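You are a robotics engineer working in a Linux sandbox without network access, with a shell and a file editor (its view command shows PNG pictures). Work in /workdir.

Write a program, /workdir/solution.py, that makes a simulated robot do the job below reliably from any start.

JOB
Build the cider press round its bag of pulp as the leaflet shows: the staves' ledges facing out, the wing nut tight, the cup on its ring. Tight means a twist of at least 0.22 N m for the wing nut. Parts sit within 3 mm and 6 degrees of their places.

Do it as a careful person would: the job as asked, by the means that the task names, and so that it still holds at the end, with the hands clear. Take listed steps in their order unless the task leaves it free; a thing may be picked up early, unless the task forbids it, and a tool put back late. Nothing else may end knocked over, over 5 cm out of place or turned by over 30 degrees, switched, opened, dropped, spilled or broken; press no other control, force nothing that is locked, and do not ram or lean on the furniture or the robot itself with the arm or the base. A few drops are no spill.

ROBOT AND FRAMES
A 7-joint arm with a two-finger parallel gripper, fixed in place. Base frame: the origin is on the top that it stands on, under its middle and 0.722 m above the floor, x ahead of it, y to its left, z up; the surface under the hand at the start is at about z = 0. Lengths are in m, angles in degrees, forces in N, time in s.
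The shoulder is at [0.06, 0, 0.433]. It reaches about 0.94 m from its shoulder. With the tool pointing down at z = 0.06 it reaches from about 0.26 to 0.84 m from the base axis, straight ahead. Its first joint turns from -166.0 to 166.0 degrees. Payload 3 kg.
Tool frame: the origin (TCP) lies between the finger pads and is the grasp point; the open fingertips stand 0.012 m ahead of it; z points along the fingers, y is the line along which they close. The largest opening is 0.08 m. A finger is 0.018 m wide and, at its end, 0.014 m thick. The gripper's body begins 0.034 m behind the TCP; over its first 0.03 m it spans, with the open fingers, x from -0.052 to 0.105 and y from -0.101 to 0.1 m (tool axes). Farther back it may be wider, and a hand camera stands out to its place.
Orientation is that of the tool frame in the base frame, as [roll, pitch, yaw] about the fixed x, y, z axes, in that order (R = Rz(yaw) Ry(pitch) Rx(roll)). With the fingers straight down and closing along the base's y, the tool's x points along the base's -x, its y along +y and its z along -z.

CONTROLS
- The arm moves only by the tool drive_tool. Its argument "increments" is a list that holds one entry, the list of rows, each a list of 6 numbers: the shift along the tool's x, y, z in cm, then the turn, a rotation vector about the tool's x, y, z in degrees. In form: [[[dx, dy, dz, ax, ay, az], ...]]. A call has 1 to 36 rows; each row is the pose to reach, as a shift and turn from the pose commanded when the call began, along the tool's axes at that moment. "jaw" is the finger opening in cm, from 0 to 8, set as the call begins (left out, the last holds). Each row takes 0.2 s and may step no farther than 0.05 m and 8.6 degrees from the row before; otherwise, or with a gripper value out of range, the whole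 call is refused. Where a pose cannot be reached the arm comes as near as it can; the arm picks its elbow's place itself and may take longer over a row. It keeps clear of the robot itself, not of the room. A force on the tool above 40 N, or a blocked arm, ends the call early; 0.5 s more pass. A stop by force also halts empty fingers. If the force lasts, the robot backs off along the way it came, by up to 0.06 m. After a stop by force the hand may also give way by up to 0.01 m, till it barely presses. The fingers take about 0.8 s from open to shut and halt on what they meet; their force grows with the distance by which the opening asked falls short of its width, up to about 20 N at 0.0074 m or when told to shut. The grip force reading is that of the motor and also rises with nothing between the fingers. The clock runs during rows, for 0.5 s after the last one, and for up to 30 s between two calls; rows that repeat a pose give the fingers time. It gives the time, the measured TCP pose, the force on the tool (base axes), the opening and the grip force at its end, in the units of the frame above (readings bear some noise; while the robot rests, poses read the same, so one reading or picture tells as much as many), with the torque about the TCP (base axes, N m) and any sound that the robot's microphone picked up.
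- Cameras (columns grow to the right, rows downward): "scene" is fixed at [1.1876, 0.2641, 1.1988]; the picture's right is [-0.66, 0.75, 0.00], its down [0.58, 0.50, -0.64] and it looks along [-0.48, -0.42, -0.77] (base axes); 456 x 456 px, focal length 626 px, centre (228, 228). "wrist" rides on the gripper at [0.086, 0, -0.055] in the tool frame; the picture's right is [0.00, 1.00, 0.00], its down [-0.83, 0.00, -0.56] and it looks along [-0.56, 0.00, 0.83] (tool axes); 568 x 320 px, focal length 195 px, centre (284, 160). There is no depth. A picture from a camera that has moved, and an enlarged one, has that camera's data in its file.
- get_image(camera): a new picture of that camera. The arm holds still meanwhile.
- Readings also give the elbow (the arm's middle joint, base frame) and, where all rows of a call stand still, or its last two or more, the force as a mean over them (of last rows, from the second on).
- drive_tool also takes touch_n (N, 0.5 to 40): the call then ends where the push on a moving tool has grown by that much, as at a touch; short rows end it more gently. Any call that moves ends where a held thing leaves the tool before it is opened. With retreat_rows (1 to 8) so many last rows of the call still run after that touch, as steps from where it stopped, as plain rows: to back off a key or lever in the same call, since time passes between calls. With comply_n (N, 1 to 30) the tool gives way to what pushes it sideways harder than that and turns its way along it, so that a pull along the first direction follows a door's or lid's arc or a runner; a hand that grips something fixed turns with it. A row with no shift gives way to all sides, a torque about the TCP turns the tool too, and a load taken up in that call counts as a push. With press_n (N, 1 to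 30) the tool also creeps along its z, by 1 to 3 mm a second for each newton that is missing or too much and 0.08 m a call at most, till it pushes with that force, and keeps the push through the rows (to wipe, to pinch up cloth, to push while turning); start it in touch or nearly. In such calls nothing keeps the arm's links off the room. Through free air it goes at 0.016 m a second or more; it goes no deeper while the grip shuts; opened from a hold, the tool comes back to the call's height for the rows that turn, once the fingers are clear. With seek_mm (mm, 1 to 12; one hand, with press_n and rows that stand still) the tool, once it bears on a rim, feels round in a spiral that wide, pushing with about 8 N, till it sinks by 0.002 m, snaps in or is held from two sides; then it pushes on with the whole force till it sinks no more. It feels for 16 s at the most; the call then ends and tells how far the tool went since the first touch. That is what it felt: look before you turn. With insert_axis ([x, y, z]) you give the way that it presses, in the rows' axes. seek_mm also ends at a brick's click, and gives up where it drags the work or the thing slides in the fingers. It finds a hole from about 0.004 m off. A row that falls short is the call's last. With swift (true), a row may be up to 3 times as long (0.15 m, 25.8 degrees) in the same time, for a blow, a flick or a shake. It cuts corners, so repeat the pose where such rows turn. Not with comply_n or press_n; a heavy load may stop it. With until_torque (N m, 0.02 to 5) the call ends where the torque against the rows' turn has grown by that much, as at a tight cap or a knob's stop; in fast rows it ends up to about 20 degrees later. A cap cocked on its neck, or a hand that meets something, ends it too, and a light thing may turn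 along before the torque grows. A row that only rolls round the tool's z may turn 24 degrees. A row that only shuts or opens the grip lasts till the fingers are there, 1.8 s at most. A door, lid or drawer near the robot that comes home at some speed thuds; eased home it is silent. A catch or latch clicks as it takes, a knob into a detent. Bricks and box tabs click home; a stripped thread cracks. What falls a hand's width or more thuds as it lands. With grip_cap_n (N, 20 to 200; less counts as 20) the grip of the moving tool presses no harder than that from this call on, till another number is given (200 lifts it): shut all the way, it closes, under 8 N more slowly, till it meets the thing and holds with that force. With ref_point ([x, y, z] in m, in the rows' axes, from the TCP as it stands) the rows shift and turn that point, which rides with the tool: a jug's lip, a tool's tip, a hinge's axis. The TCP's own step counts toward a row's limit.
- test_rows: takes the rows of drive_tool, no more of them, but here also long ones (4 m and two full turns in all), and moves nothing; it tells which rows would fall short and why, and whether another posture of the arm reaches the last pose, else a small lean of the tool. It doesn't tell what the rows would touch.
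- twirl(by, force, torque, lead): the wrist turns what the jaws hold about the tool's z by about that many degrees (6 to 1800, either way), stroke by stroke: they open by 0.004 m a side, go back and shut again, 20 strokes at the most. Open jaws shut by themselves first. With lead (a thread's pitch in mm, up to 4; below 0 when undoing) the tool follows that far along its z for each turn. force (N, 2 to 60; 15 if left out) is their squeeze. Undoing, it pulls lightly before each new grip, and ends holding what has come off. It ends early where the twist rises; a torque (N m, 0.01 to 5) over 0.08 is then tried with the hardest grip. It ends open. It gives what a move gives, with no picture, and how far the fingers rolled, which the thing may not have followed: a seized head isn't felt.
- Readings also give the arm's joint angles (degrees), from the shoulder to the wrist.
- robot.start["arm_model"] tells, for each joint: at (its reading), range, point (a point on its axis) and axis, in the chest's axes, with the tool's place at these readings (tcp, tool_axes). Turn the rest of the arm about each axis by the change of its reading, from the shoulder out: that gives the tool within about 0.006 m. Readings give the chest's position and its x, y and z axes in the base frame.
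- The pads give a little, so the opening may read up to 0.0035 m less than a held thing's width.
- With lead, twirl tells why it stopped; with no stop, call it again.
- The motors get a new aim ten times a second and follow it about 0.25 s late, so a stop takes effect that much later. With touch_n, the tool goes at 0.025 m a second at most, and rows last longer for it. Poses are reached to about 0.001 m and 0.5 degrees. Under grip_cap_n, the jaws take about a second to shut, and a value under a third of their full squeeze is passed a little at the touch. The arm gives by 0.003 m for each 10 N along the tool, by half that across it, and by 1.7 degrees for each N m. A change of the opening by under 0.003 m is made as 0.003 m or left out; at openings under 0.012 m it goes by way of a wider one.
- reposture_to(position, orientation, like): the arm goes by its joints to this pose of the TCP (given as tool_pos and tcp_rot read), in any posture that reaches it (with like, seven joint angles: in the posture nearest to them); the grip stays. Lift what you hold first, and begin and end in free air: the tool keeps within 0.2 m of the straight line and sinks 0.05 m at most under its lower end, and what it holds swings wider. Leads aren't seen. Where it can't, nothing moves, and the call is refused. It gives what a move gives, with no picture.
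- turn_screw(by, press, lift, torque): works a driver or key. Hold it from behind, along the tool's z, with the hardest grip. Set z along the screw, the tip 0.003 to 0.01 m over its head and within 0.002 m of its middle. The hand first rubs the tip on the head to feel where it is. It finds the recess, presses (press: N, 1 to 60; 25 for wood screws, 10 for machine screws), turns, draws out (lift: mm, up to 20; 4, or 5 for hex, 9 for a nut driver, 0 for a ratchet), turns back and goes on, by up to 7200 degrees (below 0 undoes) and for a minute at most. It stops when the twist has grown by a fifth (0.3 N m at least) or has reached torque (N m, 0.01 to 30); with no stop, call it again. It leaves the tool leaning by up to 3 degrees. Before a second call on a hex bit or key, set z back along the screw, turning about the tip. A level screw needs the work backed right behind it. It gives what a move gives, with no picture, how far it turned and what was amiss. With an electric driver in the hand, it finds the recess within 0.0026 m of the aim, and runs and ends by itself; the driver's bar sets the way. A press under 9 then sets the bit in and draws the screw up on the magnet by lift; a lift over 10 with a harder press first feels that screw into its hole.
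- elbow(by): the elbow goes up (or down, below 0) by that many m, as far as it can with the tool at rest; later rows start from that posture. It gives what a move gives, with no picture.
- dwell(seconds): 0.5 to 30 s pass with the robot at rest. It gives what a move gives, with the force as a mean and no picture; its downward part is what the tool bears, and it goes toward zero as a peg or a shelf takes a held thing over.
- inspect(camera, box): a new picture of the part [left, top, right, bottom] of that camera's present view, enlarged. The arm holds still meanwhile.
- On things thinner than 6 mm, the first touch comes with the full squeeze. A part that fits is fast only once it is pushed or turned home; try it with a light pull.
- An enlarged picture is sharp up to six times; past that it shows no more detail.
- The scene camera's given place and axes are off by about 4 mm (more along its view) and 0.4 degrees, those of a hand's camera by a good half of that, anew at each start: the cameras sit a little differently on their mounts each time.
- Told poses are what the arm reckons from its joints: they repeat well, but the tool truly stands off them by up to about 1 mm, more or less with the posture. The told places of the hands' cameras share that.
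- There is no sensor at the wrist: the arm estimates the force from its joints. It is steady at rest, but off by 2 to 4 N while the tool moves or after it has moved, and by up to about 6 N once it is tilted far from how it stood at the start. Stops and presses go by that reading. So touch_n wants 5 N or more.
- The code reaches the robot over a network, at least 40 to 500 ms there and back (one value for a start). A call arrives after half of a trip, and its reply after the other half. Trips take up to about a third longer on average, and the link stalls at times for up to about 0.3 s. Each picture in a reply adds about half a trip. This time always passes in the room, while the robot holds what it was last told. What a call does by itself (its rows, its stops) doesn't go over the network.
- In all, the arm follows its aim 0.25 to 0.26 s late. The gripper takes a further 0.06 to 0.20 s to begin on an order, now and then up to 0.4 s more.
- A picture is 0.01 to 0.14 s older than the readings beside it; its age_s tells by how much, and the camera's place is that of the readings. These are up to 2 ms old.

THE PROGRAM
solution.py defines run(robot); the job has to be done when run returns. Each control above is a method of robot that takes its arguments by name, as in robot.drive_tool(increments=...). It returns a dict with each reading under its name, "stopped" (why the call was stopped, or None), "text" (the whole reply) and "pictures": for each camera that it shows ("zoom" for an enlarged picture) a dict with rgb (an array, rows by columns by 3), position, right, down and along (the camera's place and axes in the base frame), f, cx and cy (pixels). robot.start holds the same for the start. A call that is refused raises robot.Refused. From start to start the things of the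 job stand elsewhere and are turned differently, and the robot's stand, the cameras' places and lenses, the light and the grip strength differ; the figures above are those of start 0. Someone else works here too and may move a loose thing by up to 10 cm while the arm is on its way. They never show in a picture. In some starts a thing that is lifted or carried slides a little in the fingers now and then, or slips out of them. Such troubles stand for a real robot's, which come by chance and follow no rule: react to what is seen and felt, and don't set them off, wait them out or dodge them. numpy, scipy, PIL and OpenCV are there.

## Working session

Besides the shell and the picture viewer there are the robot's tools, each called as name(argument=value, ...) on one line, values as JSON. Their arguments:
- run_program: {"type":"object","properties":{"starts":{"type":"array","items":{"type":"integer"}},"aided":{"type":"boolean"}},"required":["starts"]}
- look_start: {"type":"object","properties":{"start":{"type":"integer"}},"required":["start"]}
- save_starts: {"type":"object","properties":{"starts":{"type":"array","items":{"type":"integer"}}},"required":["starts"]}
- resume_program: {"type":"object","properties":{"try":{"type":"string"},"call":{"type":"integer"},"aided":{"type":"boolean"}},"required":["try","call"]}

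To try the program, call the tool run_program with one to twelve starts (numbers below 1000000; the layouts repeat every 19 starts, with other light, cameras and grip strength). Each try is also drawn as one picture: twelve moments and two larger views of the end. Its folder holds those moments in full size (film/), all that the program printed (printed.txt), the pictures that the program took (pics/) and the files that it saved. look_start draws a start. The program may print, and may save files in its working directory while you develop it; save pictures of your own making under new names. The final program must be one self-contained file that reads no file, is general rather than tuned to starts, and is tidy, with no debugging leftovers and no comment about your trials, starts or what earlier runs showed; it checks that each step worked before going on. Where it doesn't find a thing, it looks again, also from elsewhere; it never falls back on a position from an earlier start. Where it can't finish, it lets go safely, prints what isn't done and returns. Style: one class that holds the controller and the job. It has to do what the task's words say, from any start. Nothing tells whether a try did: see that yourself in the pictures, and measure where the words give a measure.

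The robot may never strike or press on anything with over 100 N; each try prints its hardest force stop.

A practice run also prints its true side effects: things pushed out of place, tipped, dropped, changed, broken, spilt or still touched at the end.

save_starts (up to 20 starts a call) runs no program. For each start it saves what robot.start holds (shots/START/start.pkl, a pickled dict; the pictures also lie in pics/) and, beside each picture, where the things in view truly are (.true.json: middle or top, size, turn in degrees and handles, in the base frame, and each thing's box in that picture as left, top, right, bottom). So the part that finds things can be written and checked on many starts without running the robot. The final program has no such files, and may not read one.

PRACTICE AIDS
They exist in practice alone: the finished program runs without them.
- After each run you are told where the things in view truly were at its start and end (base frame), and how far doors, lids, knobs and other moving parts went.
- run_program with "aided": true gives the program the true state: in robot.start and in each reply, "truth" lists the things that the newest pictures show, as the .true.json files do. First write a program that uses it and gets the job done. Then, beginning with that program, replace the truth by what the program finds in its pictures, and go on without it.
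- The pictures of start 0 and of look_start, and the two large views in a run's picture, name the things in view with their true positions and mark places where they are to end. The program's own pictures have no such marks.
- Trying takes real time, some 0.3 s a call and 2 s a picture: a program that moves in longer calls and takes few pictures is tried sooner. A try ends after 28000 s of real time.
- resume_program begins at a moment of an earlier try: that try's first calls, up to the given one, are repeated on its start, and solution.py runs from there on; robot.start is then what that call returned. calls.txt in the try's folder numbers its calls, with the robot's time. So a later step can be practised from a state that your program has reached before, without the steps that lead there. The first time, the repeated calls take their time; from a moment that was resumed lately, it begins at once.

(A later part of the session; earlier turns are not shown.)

```bash
cd /workdir && python3 - <<'EOF'
import sys; sys.path.insert(0,'/workdir/dev')
from ed import *
cut('p5_find','def is_green(rgb):','def lattice(','''def greenness(views, cells):
    """For each cell, the share of the pictures in which it has the mat's green rather than the table's colour.

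    The line between the two is drawn from the pictures themselves, since each camera has its colour cast.
    """
    seen = np.array([in_frame(view, cells) for view in views])
    red, green, blue = np.moveaxis([sample(view, cells) + 8 for view in views], -1, 0)
    ratio = np.uint8(np.clip(200 * green / red, 110, 230))
    greener = seen & (ratio > cv2.threshold(ratio[seen], 0, 1, cv2.THRESH_OTSU)[0])
    not_grey = green / blue > 0.88 * np.median((green / blue)[greener])
    return np.sum(greener & not_grey, 0) / (seen.sum(0) + 0.5)


''')
sub('p5_find','''            seen = np.array([in_frame(v, cells) for v in views])
            green = np.sum([is_green(sample(v, cells)) for v in views] * seen, 0) / (seen.sum(0) + 0.5)
            green, corner = np.maximum(green - 0.3, -0.05).astype(np.float32), cells[0, 0, :2]
''','''            green, corner = np.maximum(greenness(views, cells) - 0.3, -0.05).astype(np.float32), cells[0, 0, :2]
''')
sub('p6_control','''        green = is_green(sample(scene, cells)) & in_frame(scene, cells) & (np.linalg.norm(cells, axis=2) < 1.1)
''','''        green = (greenness([scene], cells) > 0) & (np.linalg.norm(cells, axis=2) < 1.1)
''')
EOF
cat > dev/t_cast2.py <<'EOF'
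import sys; sys.path.insert(0,'/workdir/dev')
from t_run1 import *
ims=[]
for R in sorted(glob.glob('/workdir/runs/0*_start*')):
    if not os.path.exists(R+'/pics') or int(os.path.basename(R)[:3]) not in (43,47,50): continue
    V=runviews(R,np.eye(4))
    f=R+'/state01.pk' if not R.endswith('146') else glob.glob('/workdir/runs/*_start127/state01.pk')[0]
    d=pickle.load(open(f,'rb')); mat=next(t[1] for t in d['things'] if t[0]=='mat')
    f=sorted(glob.glob(R+'/pics/*_scene.json'))[0]; s=json.load(open(f)); s['rgb']=cv2.imread(f[:-4]+'png')[...,::-1]; sc=make_view(s)
    g=guess_mat(V); e=inverse(mat)@g
    job=Record(robot=Record(start=dict(pictures=dict(scene=s)))); cls=[c for c in (globals().get(n) for n in list(globals())) if hasattr(c,'survey_spots')][0]
    spots=cls.survey_spots(job); allsp=np.array([(x, y, 0) for x in np.arange(-0.3, 0.95, 0.2) for y in np.arange(-0.9, 0.95, 0.2)]); allsp=allsp[(outreach(allsp) > 0.13) & (outreach(allsp) < 0.9)]
    c=lattice(mat,.469,.259,.02).reshape(-1,3); c=c[(carry(inverse(mat),c)[:,1]>-.05)|(carry(inverse(mat),c)[:,0]>.02)]; c=c[(outreach(c)<.9)&(outreach(c)>.13)]
    print(os.path.basename(R)[4:],len(V),(e[:2,3]*1000).round(),round((bearing(e[:3,0])+90)%180-90,1),'spots',len(spots),'worst gap %.2f'%cKDTree(spots).query(c)[0].max(),end=' | ' if len(ims)%2==0 else '\n')
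    cells=lattice(shift(.3,0,0),1,1,.0125); a=greenness(V,cells); b=greenness([sc],cells); im=np.uint8(np.dstack([255*a,380*b,0*a]).clip(0,255)); cv2.putText(im,R[-3:],(2,12),0,.4,(255,255,255),1); ims.append(im)
grid(ims,9,'pics/m.png')
EOF
export OMP_NUM_THREADS=1 OPENBLAS_NUM_THREADS=1; time timeout 550 python3 -u dev/t_cast2.py
```

```text
start117 17 [3. 2.] 0.0 spots 36 worst gap 0.18 | start118 18 [ 7. 10.] -0.7 spots 37 worst gap 0.17
start123 21 [ 6. 10.] -1.4 spots 33 worst gap 0.18 | start124 16 [4. 5.] -0.7 spots 38 worst gap 0.16
start125 18 [1. 4.] -0.4 spots 37 worst gap 0.17 | start126 18 [2. 1.] -0.2 spots 31 worst gap 0.16
start127 13 [ 2. 10.] -0.1 spots 33 worst gap 0.16 | start128 19 [2. 5.] -0.7 spots 32 worst gap 0.17
start129 15 [ 3. 11.] -0.1 spots 41 worst gap 0.16 | start130 17 [ 7. 12.] -1.8 spots 36 worst gap 0.16
start131 17 [2. 4.] 0.0 spots 36 worst gap 0.16 | start132 18 [7. 9.] 0.3 spots 34 worst gap 0.18
start133 17 [8. 2.] 1.0 spots 21 worst gap 0.18 | start134 19 [5. 7.] 0.8 spots 32 worst gap 0.16
start135 16 [4. 2.] 0.3 spots 42 worst gap 0.16 | start136 17 [ 4. 11.] -0.0 spots 37 worst gap 0.18
start137 17 [6. 9.] -0.8 spots 36 worst gap 0.17 | start138 18 [ 5. -2.] 0.3 spots 26 worst gap 0.16
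start139 14 [4. 5.] 0.5 spots 33 worst gap 0.18 | start140 16 [1. 5.] 0.2 spots 38 worst gap 0.17
start141 16 [10.  4.] -0.0 spots 42 worst gap 0.16 | start142 22 [ 5. 10.] -1.4 spots 35 worst gap 0.17
start143 28 [3. 6.] -0.9 spots 40 worst gap 0.16 | start144 18 [1. 2.] -0.5 spots 37 worst gap 0.17
start145 19 [2. 2.] -0.2 spots 33 worst gap 0.16 | start146 33 [2. 0.] -0.1 spots 35 worst gap 0.16
start147 19 [11.  5.] -0.7 spots 40 worst gap 0.17 | start148 16 [3. 2.] -0.1 spots 35 worst gap 0.16
start149 18 [ 6. 13.] -1.8 spots 34 worst gap 0.16 | start150 16 [2. 5.] 0.1 spots 41 worst gap 0.16
start151 34 [ 2. 15.] -1.2 spots 34 worst gap 0.18 | start152 47 [-3. -0.] -0.6 spots 25 worst gap 0.16
start153 19 [ 6. 10.] -0.6 spots 35 worst gap 0.16 | start154 15 [3. 1.] 0.2 spots 44 worst gap 0.16
start155 17 [11.  2.] -0.1 spots 38 worst gap 0.18 | start156 18 [6. 9.] -0.8 spots 35 worst gap 0.17
real	0m31.582s
user	0m30.167s
sys	0m0.623s
```

View /workdir/pics/m.png

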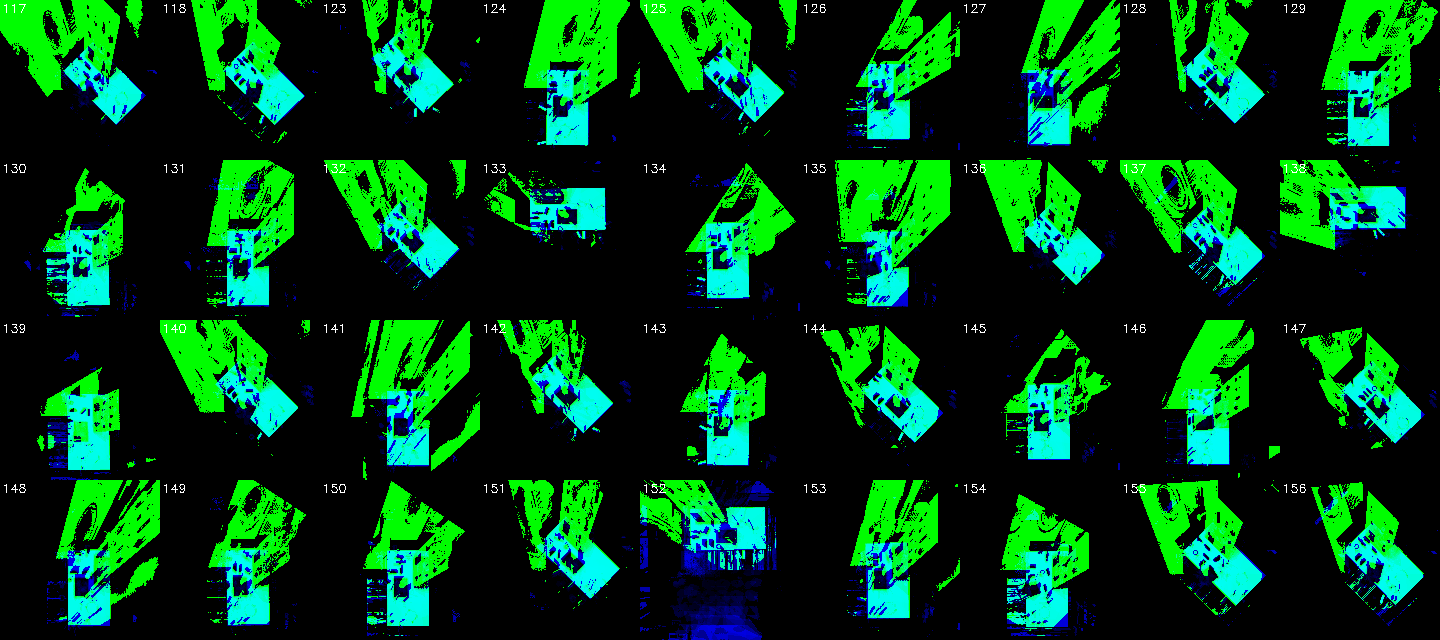

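```bash
cd /workdir && python3 - <<'EOF'
import sys; sys.path.insert(0,'/workdir/dev')
from ed import *
sub('p5_find',"not_grey = green / blue > 0.88 * np.median((green / blue)[greener])","not_grey = green / blue > 0.77 * np.median((green / blue)[seen & ~greener])")
EOF
export OMP_NUM_THREADS=1 OPENBLAS_NUM_THREADS=1; timeout 550 python3 -u dev/t_cast2.py | sed 's/start//g; s/worst gap//g'
```

```text
117 17 [9. 6.] -1.5 spots 22  0.18 | 118 18 [ 7. 10.] -0.7 spots 18  0.17
123 21 [0. 1.] 0.1 spots 21  0.18 | 124 16 [ 4. 15.] -0.7 spots 20  0.16
125 18 [1. 4.] -0.4 spots 20  0.17 | 126 18 [2. 1.] -0.2 spots 20  0.16
127 13 [ 2. 10.] -0.1 spots 18  0.16 | 128 19 [2. 5.] -0.7 spots 19  0.17
129 15 [ 3. 11.] -0.1 spots 17  0.16 | 130 17 [ 7. 12.] -1.8 spots 20  0.16
131 17 [2. 4.] 0.0 spots 17  0.16 | 132 18 [7. 9.] 0.3 spots 20  0.18
133 17 [8. 2.] 1.0 spots 17  0.18 | 134 19 [5. 7.] 0.8 spots 22  0.16
135 16 [4. 2.] 0.3 spots 18  0.16 | 136 17 [4. 1.] -0.0 spots 19  0.18
137 17 [6. 9.] -0.8 spots 22  0.17 | 138 18 [ 5. -2.] 0.3 spots 18  0.16
139 14 [4. 5.] 0.5 spots 14  0.18 | 140 16 [1. 5.] 0.2 spots 18  0.17
141 16 [10.  4.] -0.0 spots 16  0.16 | 142 22 [ 5. 10.] -1.4 spots 25  0.17
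143 28 [3. 6.] -0.9 spots 14  0.16 | 144 18 [1. 2.] -0.5 spots 18  0.17
145 19 [2. 2.] -0.2 spots 19  0.16 | 146 33 [2. 0.] -0.1 spots 13  0.27
147 19 [11.  5.] -0.7 spots 19  0.17 | 148 16 [3. 2.] -0.1 spots 18  0.16
149 18 [ 8. 12.] -0.3 spots 18  0.16 | 150 16 [2. 5.] 0.1 spots 17  0.16
151 34 [ 2. 15.] -1.2 spots 23  0.18 | 152 47 [-3. -0.] -0.6 spots 19  0.16
153 19 [8. 6.] 0.9 spots 20  0.16 | 154 15 [3. 1.] 0.2 spots 18  0.16
155 17 [11.  2.] -0.1 spots 18  0.18 | 156 18 [6. 9.] -0.8 spots 19  0.17
```

View /workdir/pics/m.png

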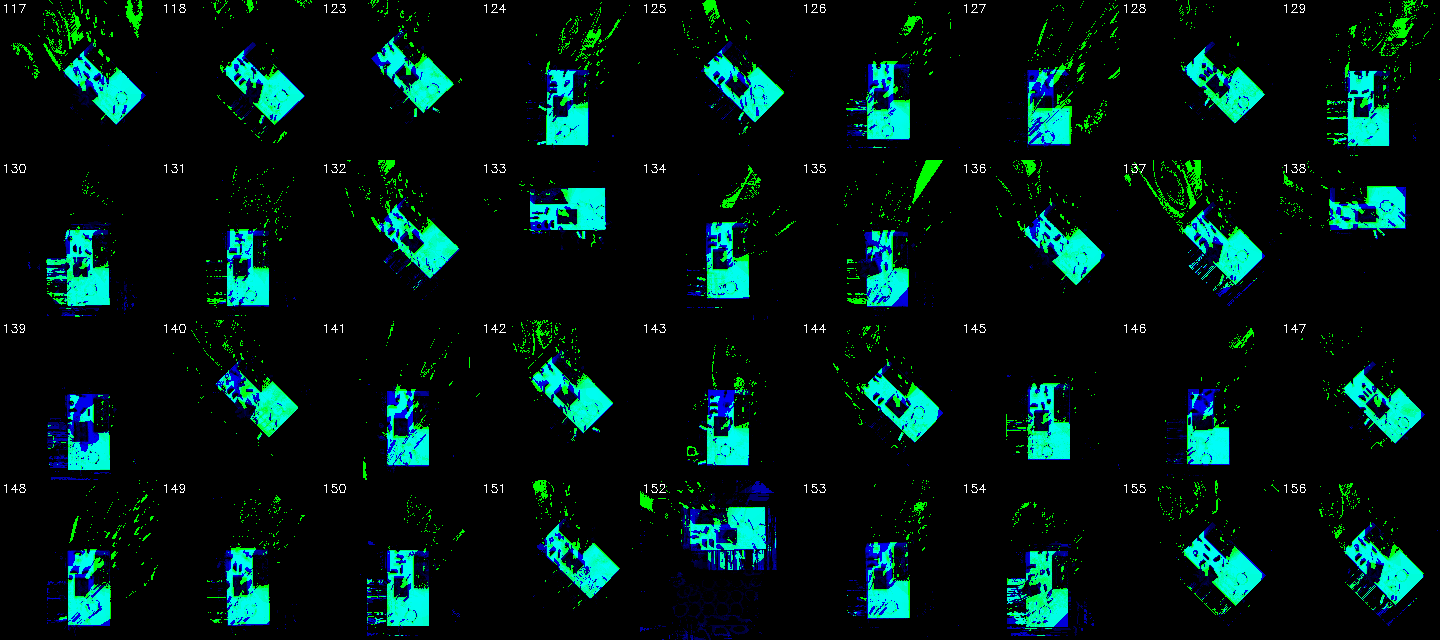

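```bash
cd /workdir && grep -h "^mat " runs/04[37]*/log.txt runs/050*/log.txt | sed 's/.*\] *[-0-9.]* \[\([0-9.]*\),.*/\1/' | sort | tr '\n' ' '; grep -h "^mat " runs/050_start14[56]/log.txt; sed -n 1,45p dev/p6_control.py | cut -c1-200
```

```text
0.0 0.66 0.66 0.67 0.69 0.7 0.7 0.7 0.7 0.71 0.72 0.72 0.73 0.74 0.74 0.74 0.75 0.75 0.76 0.76 0.76 0.76 0.76 0.77 0.77 0.77 0.78 0.78 0.79 0.79 0.79 0.8 0.8 0.8 0.81 0.83 mat [0.4  0.27 0.  ] 90.19 [0.77, 3325.1] [-0.0032 -0.0001 -0.0018 -0.0003 -0.0003 -0.0048]
mat [ 1.7  -0.18  0.  ] 127.5 [0.0, 0.0] [0. 0. 0. 0. 0. 0.]


# ---------------------------------------------------------------- the controller and the job

RUN_UP = np.array([1.5, 1.5, 5]) * MM
PECKS = [(0, 0), (0, 0), (1.2, 0), (-1.2, 0), (0, 1), (0, -1), (2.4, 0), (-2.4, 0), (1.2, 1), (-1.2, -1), (1.2, -1), (-1.2, 1)]
PITCH, STROKE, NUT_LOW = 1.6 * MM, (-80, 100), 207.5 * MM
Mishap, Impasse = InterruptedError, LookupError


class CiderPress:
    """Drives the robot through the leaflet's steps."""

    def __init__(self, robot):
        self.robot = robot
        self.random = np.random.default_rng(0)
        self.limits = np.array(robot.start["arm_model"]["range"]).T
        self.mount = np.eye(4)
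        self.things = [make_thing("pedestal", np.eye(4))]
        self.focal = robot.start["pictures"]["wrist"]["f"]
        self.caution, self.shunned, self.tight = 1.0, [], False
        self.mat = self.stand = self.footing = None
        self.held = self.hold = self.known_hold = self.grip = None
        self.note(robot.start)
        self.aim = self.above = self.tool

    # ------------------------------------------------------------ moving

    def note(self, reply):
        self.tool = pose(reply["tool_pos"], Rotation.from_euler("xyz", reply["tcp_rot"], degrees=True).as_matrix())
        self.joints = np.array(reply["joint angles"])
        self.force, self.torque = np.array(reply["ft_force"]), np.array(reply["ft_torque"])
        self.width = reply["width"]
        self.stopped = reply["stopped"]
        self.reply = reply
        log_stop(self)
        if self.held and self.width < max(self.grip.width - 0.005, 0.3 * self.grip.width):
            part, self.held, self.aim = self.held, None, self.tool
            part.pose, part.last, part.lost = NOWHERE, self.tool @ self.hold, True
            raise Mishap(f"the {part.name} slipped out of the fingers")

    def rows(self, poses):
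        twists = [twist_between(np.eye(4), inverse(self.aim) @ p) for p in poses]
        return [[np.r_[100 * t[:3], np.degrees(t[3:])].round(4).tolist() for t in twists]]
```

```bash
cd /workdir && python3 - <<'EOF'
import sys; sys.path.insert(0,'/workdir/dev')
from ed import *
cut('p6_control','    def survey_spots(self):','        while spots:','''    def survey_spots(self, margin):
        """Points of the table to look at: those within the margin of the mat, as found or as the scene camera shows it."""
        spots = np.array([(x, y, 0) for x in np.arange(-0.3, 0.95, 0.2) for y in np.arange(-0.9, 0.95, 0.2)])
        spots = spots[(outreach(spots) > 0.13) & (outreach(spots) < 0.9)]
        cells = lattice(shift(0.35), 0.85, 1.2, 0.01)
        green = ground(self.mat, cells) if self.mat else greenness([make_view(self.robot.start["pictures"]["scene"])], cells)
        green = cv2.morphologyEx(np.uint8((green > 0) & (outreach(cells) < 1.05)), cv2.MORPH_OPEN, np.ones((5, 5)))
        return spots[cKDTree(cells[green > 0]).query(spots)[0] < margin] if green.sum() > 1000 else spots

    def survey(self, scatter=0.0, margin=0.19):
        """Pictures of the whole table from above."""
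        views, spots = [], [spot + self.random.normal(0, scatter, 3) * (X + Y) for spot in self.survey_spots(margin)]
''')
cut('p8_job','    def find_mat(self, views):','    def views_round(','''    def find_mat(self):
        """Surveys the table, more widely if need be, till the mat is found; the pictures that show it."""
        for scatter, margin in ((0, 0.19), (0.04, 0.5), (0.04, 2)):
            views = self.survey(scatter, margin)
            guess = guess_mat(views)
            mats = [make_thing("mat", guess @ turn(Z, yaw)) for yaw in (0, 180)]
            for mat in mats:
                search_pose(mat, views, self.things, leeway(8, 0, 0, 1), self.random)
                for reach in (0.012, 0.007):
                    settle_poses([mat], [leeway(6, 0, 0, 1)], views, self.things, reach, view_spread=leeway(2, 2, 0.2, 0.2))
                mat.support = edge_support(mat, views, self.things)[0]
            log("mats", len(views), [mat.support for mat in mats])
            if max(mat.support for mat in mats) > 0.2:
                self.mat = max(mats, key=lambda mat: mat.support)
                self.things.append(self.mat)
                self.calibrate([self.mat], [leeway(4, 0, 0, 0.5)], views, (8, 5, 3))
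                log("mat", self.mat.pose[:3, 3], bearing(self.mat.pose[:3, 0]), edge_support(self.mat, views, self.others(self.mat)), twist_between(np.eye(4), self.mount))
                return views
        raise Impasse("the mat was not found")

''')
sub('p8_job','''        views = self.survey()
        self.find_mat(views)
''','''        views = self.find_mat()
''')
EOF
grep -n "def outreach" -A4 dev/*.py | cut -c1-160
cat > dev/t_cast3.py <<'EOF'
import sys; sys.path.insert(0,'/workdir/dev')
from t_run1 import *
for r in sys.argv[1:]:
    R=glob.glob('/workdir/runs/%s*'%r)[0]; V=runviews(R,np.eye(4))[:20]; job=getjob('050_start145',1); job.things=job.things[:1]; job.mat=None; job.mount=np.eye(4); job.survey=lambda *a:V
    job.find_mat(); print(len(job.survey_spots(.19)))
    if r.endswith('146'):
        F=find_parts({k:v[0] for k,v in PARTS.items()},V,job.table_cells(),job.things[:2],job.mat,job.random); print(len(F))
EOF
export OMP_NUM_THREADS=1 OPENBLAS_NUM_THREADS=1; (timeout 500 python3 -u dev/t_cast3.py 050_start146 043_start118 050_start152 > /tmp/h1.txt 2>&1 & timeout 500 python3 -u dev/t_cast3.py 043_start124 043_start130 043_start127 047_start139 050_start149 050_start151 047_start141 > /tmp/h2.txt 2>&1; wait); cut -c1-150 /tmp/h1.txt; echo; cut -c1-150 /tmp/h2.txt
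```

```text
dev/p2_arm.py:72:def outreach(points):
dev/p2_arm.py-73-    """How far points lie from the axis of the arm's first joint."""
dev/p2_arm.py-74-    return np.linalg.norm((points - SHOULDER)[..., :2], axis=-1)
mats 20 [0.48, 0.2]
mat [0.4  0.34 0.  ] 90.19 [0.71, 3990.69] [ 0.    0.    0.    0.01  0.   -0.  ]
21
stand [0.75] []
hoop [0.74] []
half plate [0.77, 0.71] [[0.26, False], [0.3, False], [0.39, False], [0.08, False], [0.22, False], [0.08, False], [0.2, False], [0.22, False], [0.17, 
wing nut [0.77] []
cup [0.74] []
disc [0.71] []
block [0.85, 0.84] []
stave [0.76, 0.73, 0.73, 0.71, 0.7, 0.68, 0.62, 0.59] [[0.09, False], [0.29, False], [0.18, False], [0.41, False], [0.16, False], [0.28, False], [0.26
17
mats 18 [0.34, 0.16]
mat [0.59 0.04 0.  ] 45.72 [0.7, 2798.68] [ 0. -0. -0.  0.  0. -0.]
20
mats 20 [0.28, 0.55]
mat [ 0.39 -0.39  0.  ] -0.9 [0.79, 2745.54] [-0.  0.  0.  0.  0. -0.]
20

mats 16 [0.61, 0.26]
mat [0.4  0.34 0.  ] 90.73 [0.79, 2716.35] [0. 0. 0. 0. 0. 0.]
21
mats 17 [0.58, 0.19]
mat [0.39 0.34 0.  ] 88.77 [0.71, 2888.73] [ 0. -0.  0. -0.  0. -0.]
21
mats 13 [0.57, 0.23]
mat [0.4  0.34 0.  ] 90.1 [0.77, 2374.88] [ 0.  0.  0.  0. -0.  0.]
21
mats 14 [0.57, 0.21]
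mat [0.4 0.4 0. ] 89.47 [0.76, 2603.85] [ 0. -0. -0.  0. -0.  0.]
17
mats 18 [0.47, 0.24]
mat [0.39 0.34 0.  ] 88.81 [0.76, 3084.68] [ 0.  0.  0. -0.  0. -0.]
21
mats 20 [0.44, 0.22]
mat [ 0.52 -0.03  0.  ] 44.63 [0.8, 3091.16] [ 0.    0.    0.    0.   -0.01 -0.  ]
24
mats 16 [0.42, 0.2]
mat [0.39 0.35 0.  ] 90.05 [0.75, 2769.86] [-0.  0. -0. -0. -0. -0.]
17
```

```bash
cd /workdir && python3 - <<'EOF'
import sys; sys.path.insert(0,'/workdir/dev')
from ed import *
cut('p8_job','''                mat.support = edge_support(mat, views, self.things)[0]''','''        raise Impasse("the mat was not found")''','''            mat = max(mats, key=lambda mat: edge_support(mat, views, self.things)[0])
            self.calibrate([mat], [leeway(4, 0, 0, 0.5)], views, (8, 5, 3))
            log("mat", len(views), mat.pose[:3, 3], bearing(mat.pose[:3, 0]), edge_support(mat, views, self.things), twist_between(np.eye(4), self.mount))
            if edge_support(mat, views, self.things)[0] > LIKELY:
                self.mat, self.things = mat, [*self.things, mat]
                return views
            self.mount = np.eye(4)
''')
EOF
export OMP_NUM_THREADS=1 OPENBLAS_NUM_THREADS=1; timeout 200 python3 -u dev/t_cast3.py 043_start118; python3 dev/build.py; grep -n "def others" -A3 dev/p6_control.py
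```

```text
mat 18 [0.59 0.04 0.  ] 45.72 [0.7, 2798.68] [ 0. -0. -0.  0.  0. -0.]
20
2398 lines
111:    def others(self, *skipped):
112-        return [t for t in self.things if t is not self.held and not any(t is s for s in skipped)]
113-
114-    def clutter(self, *skipped):
```

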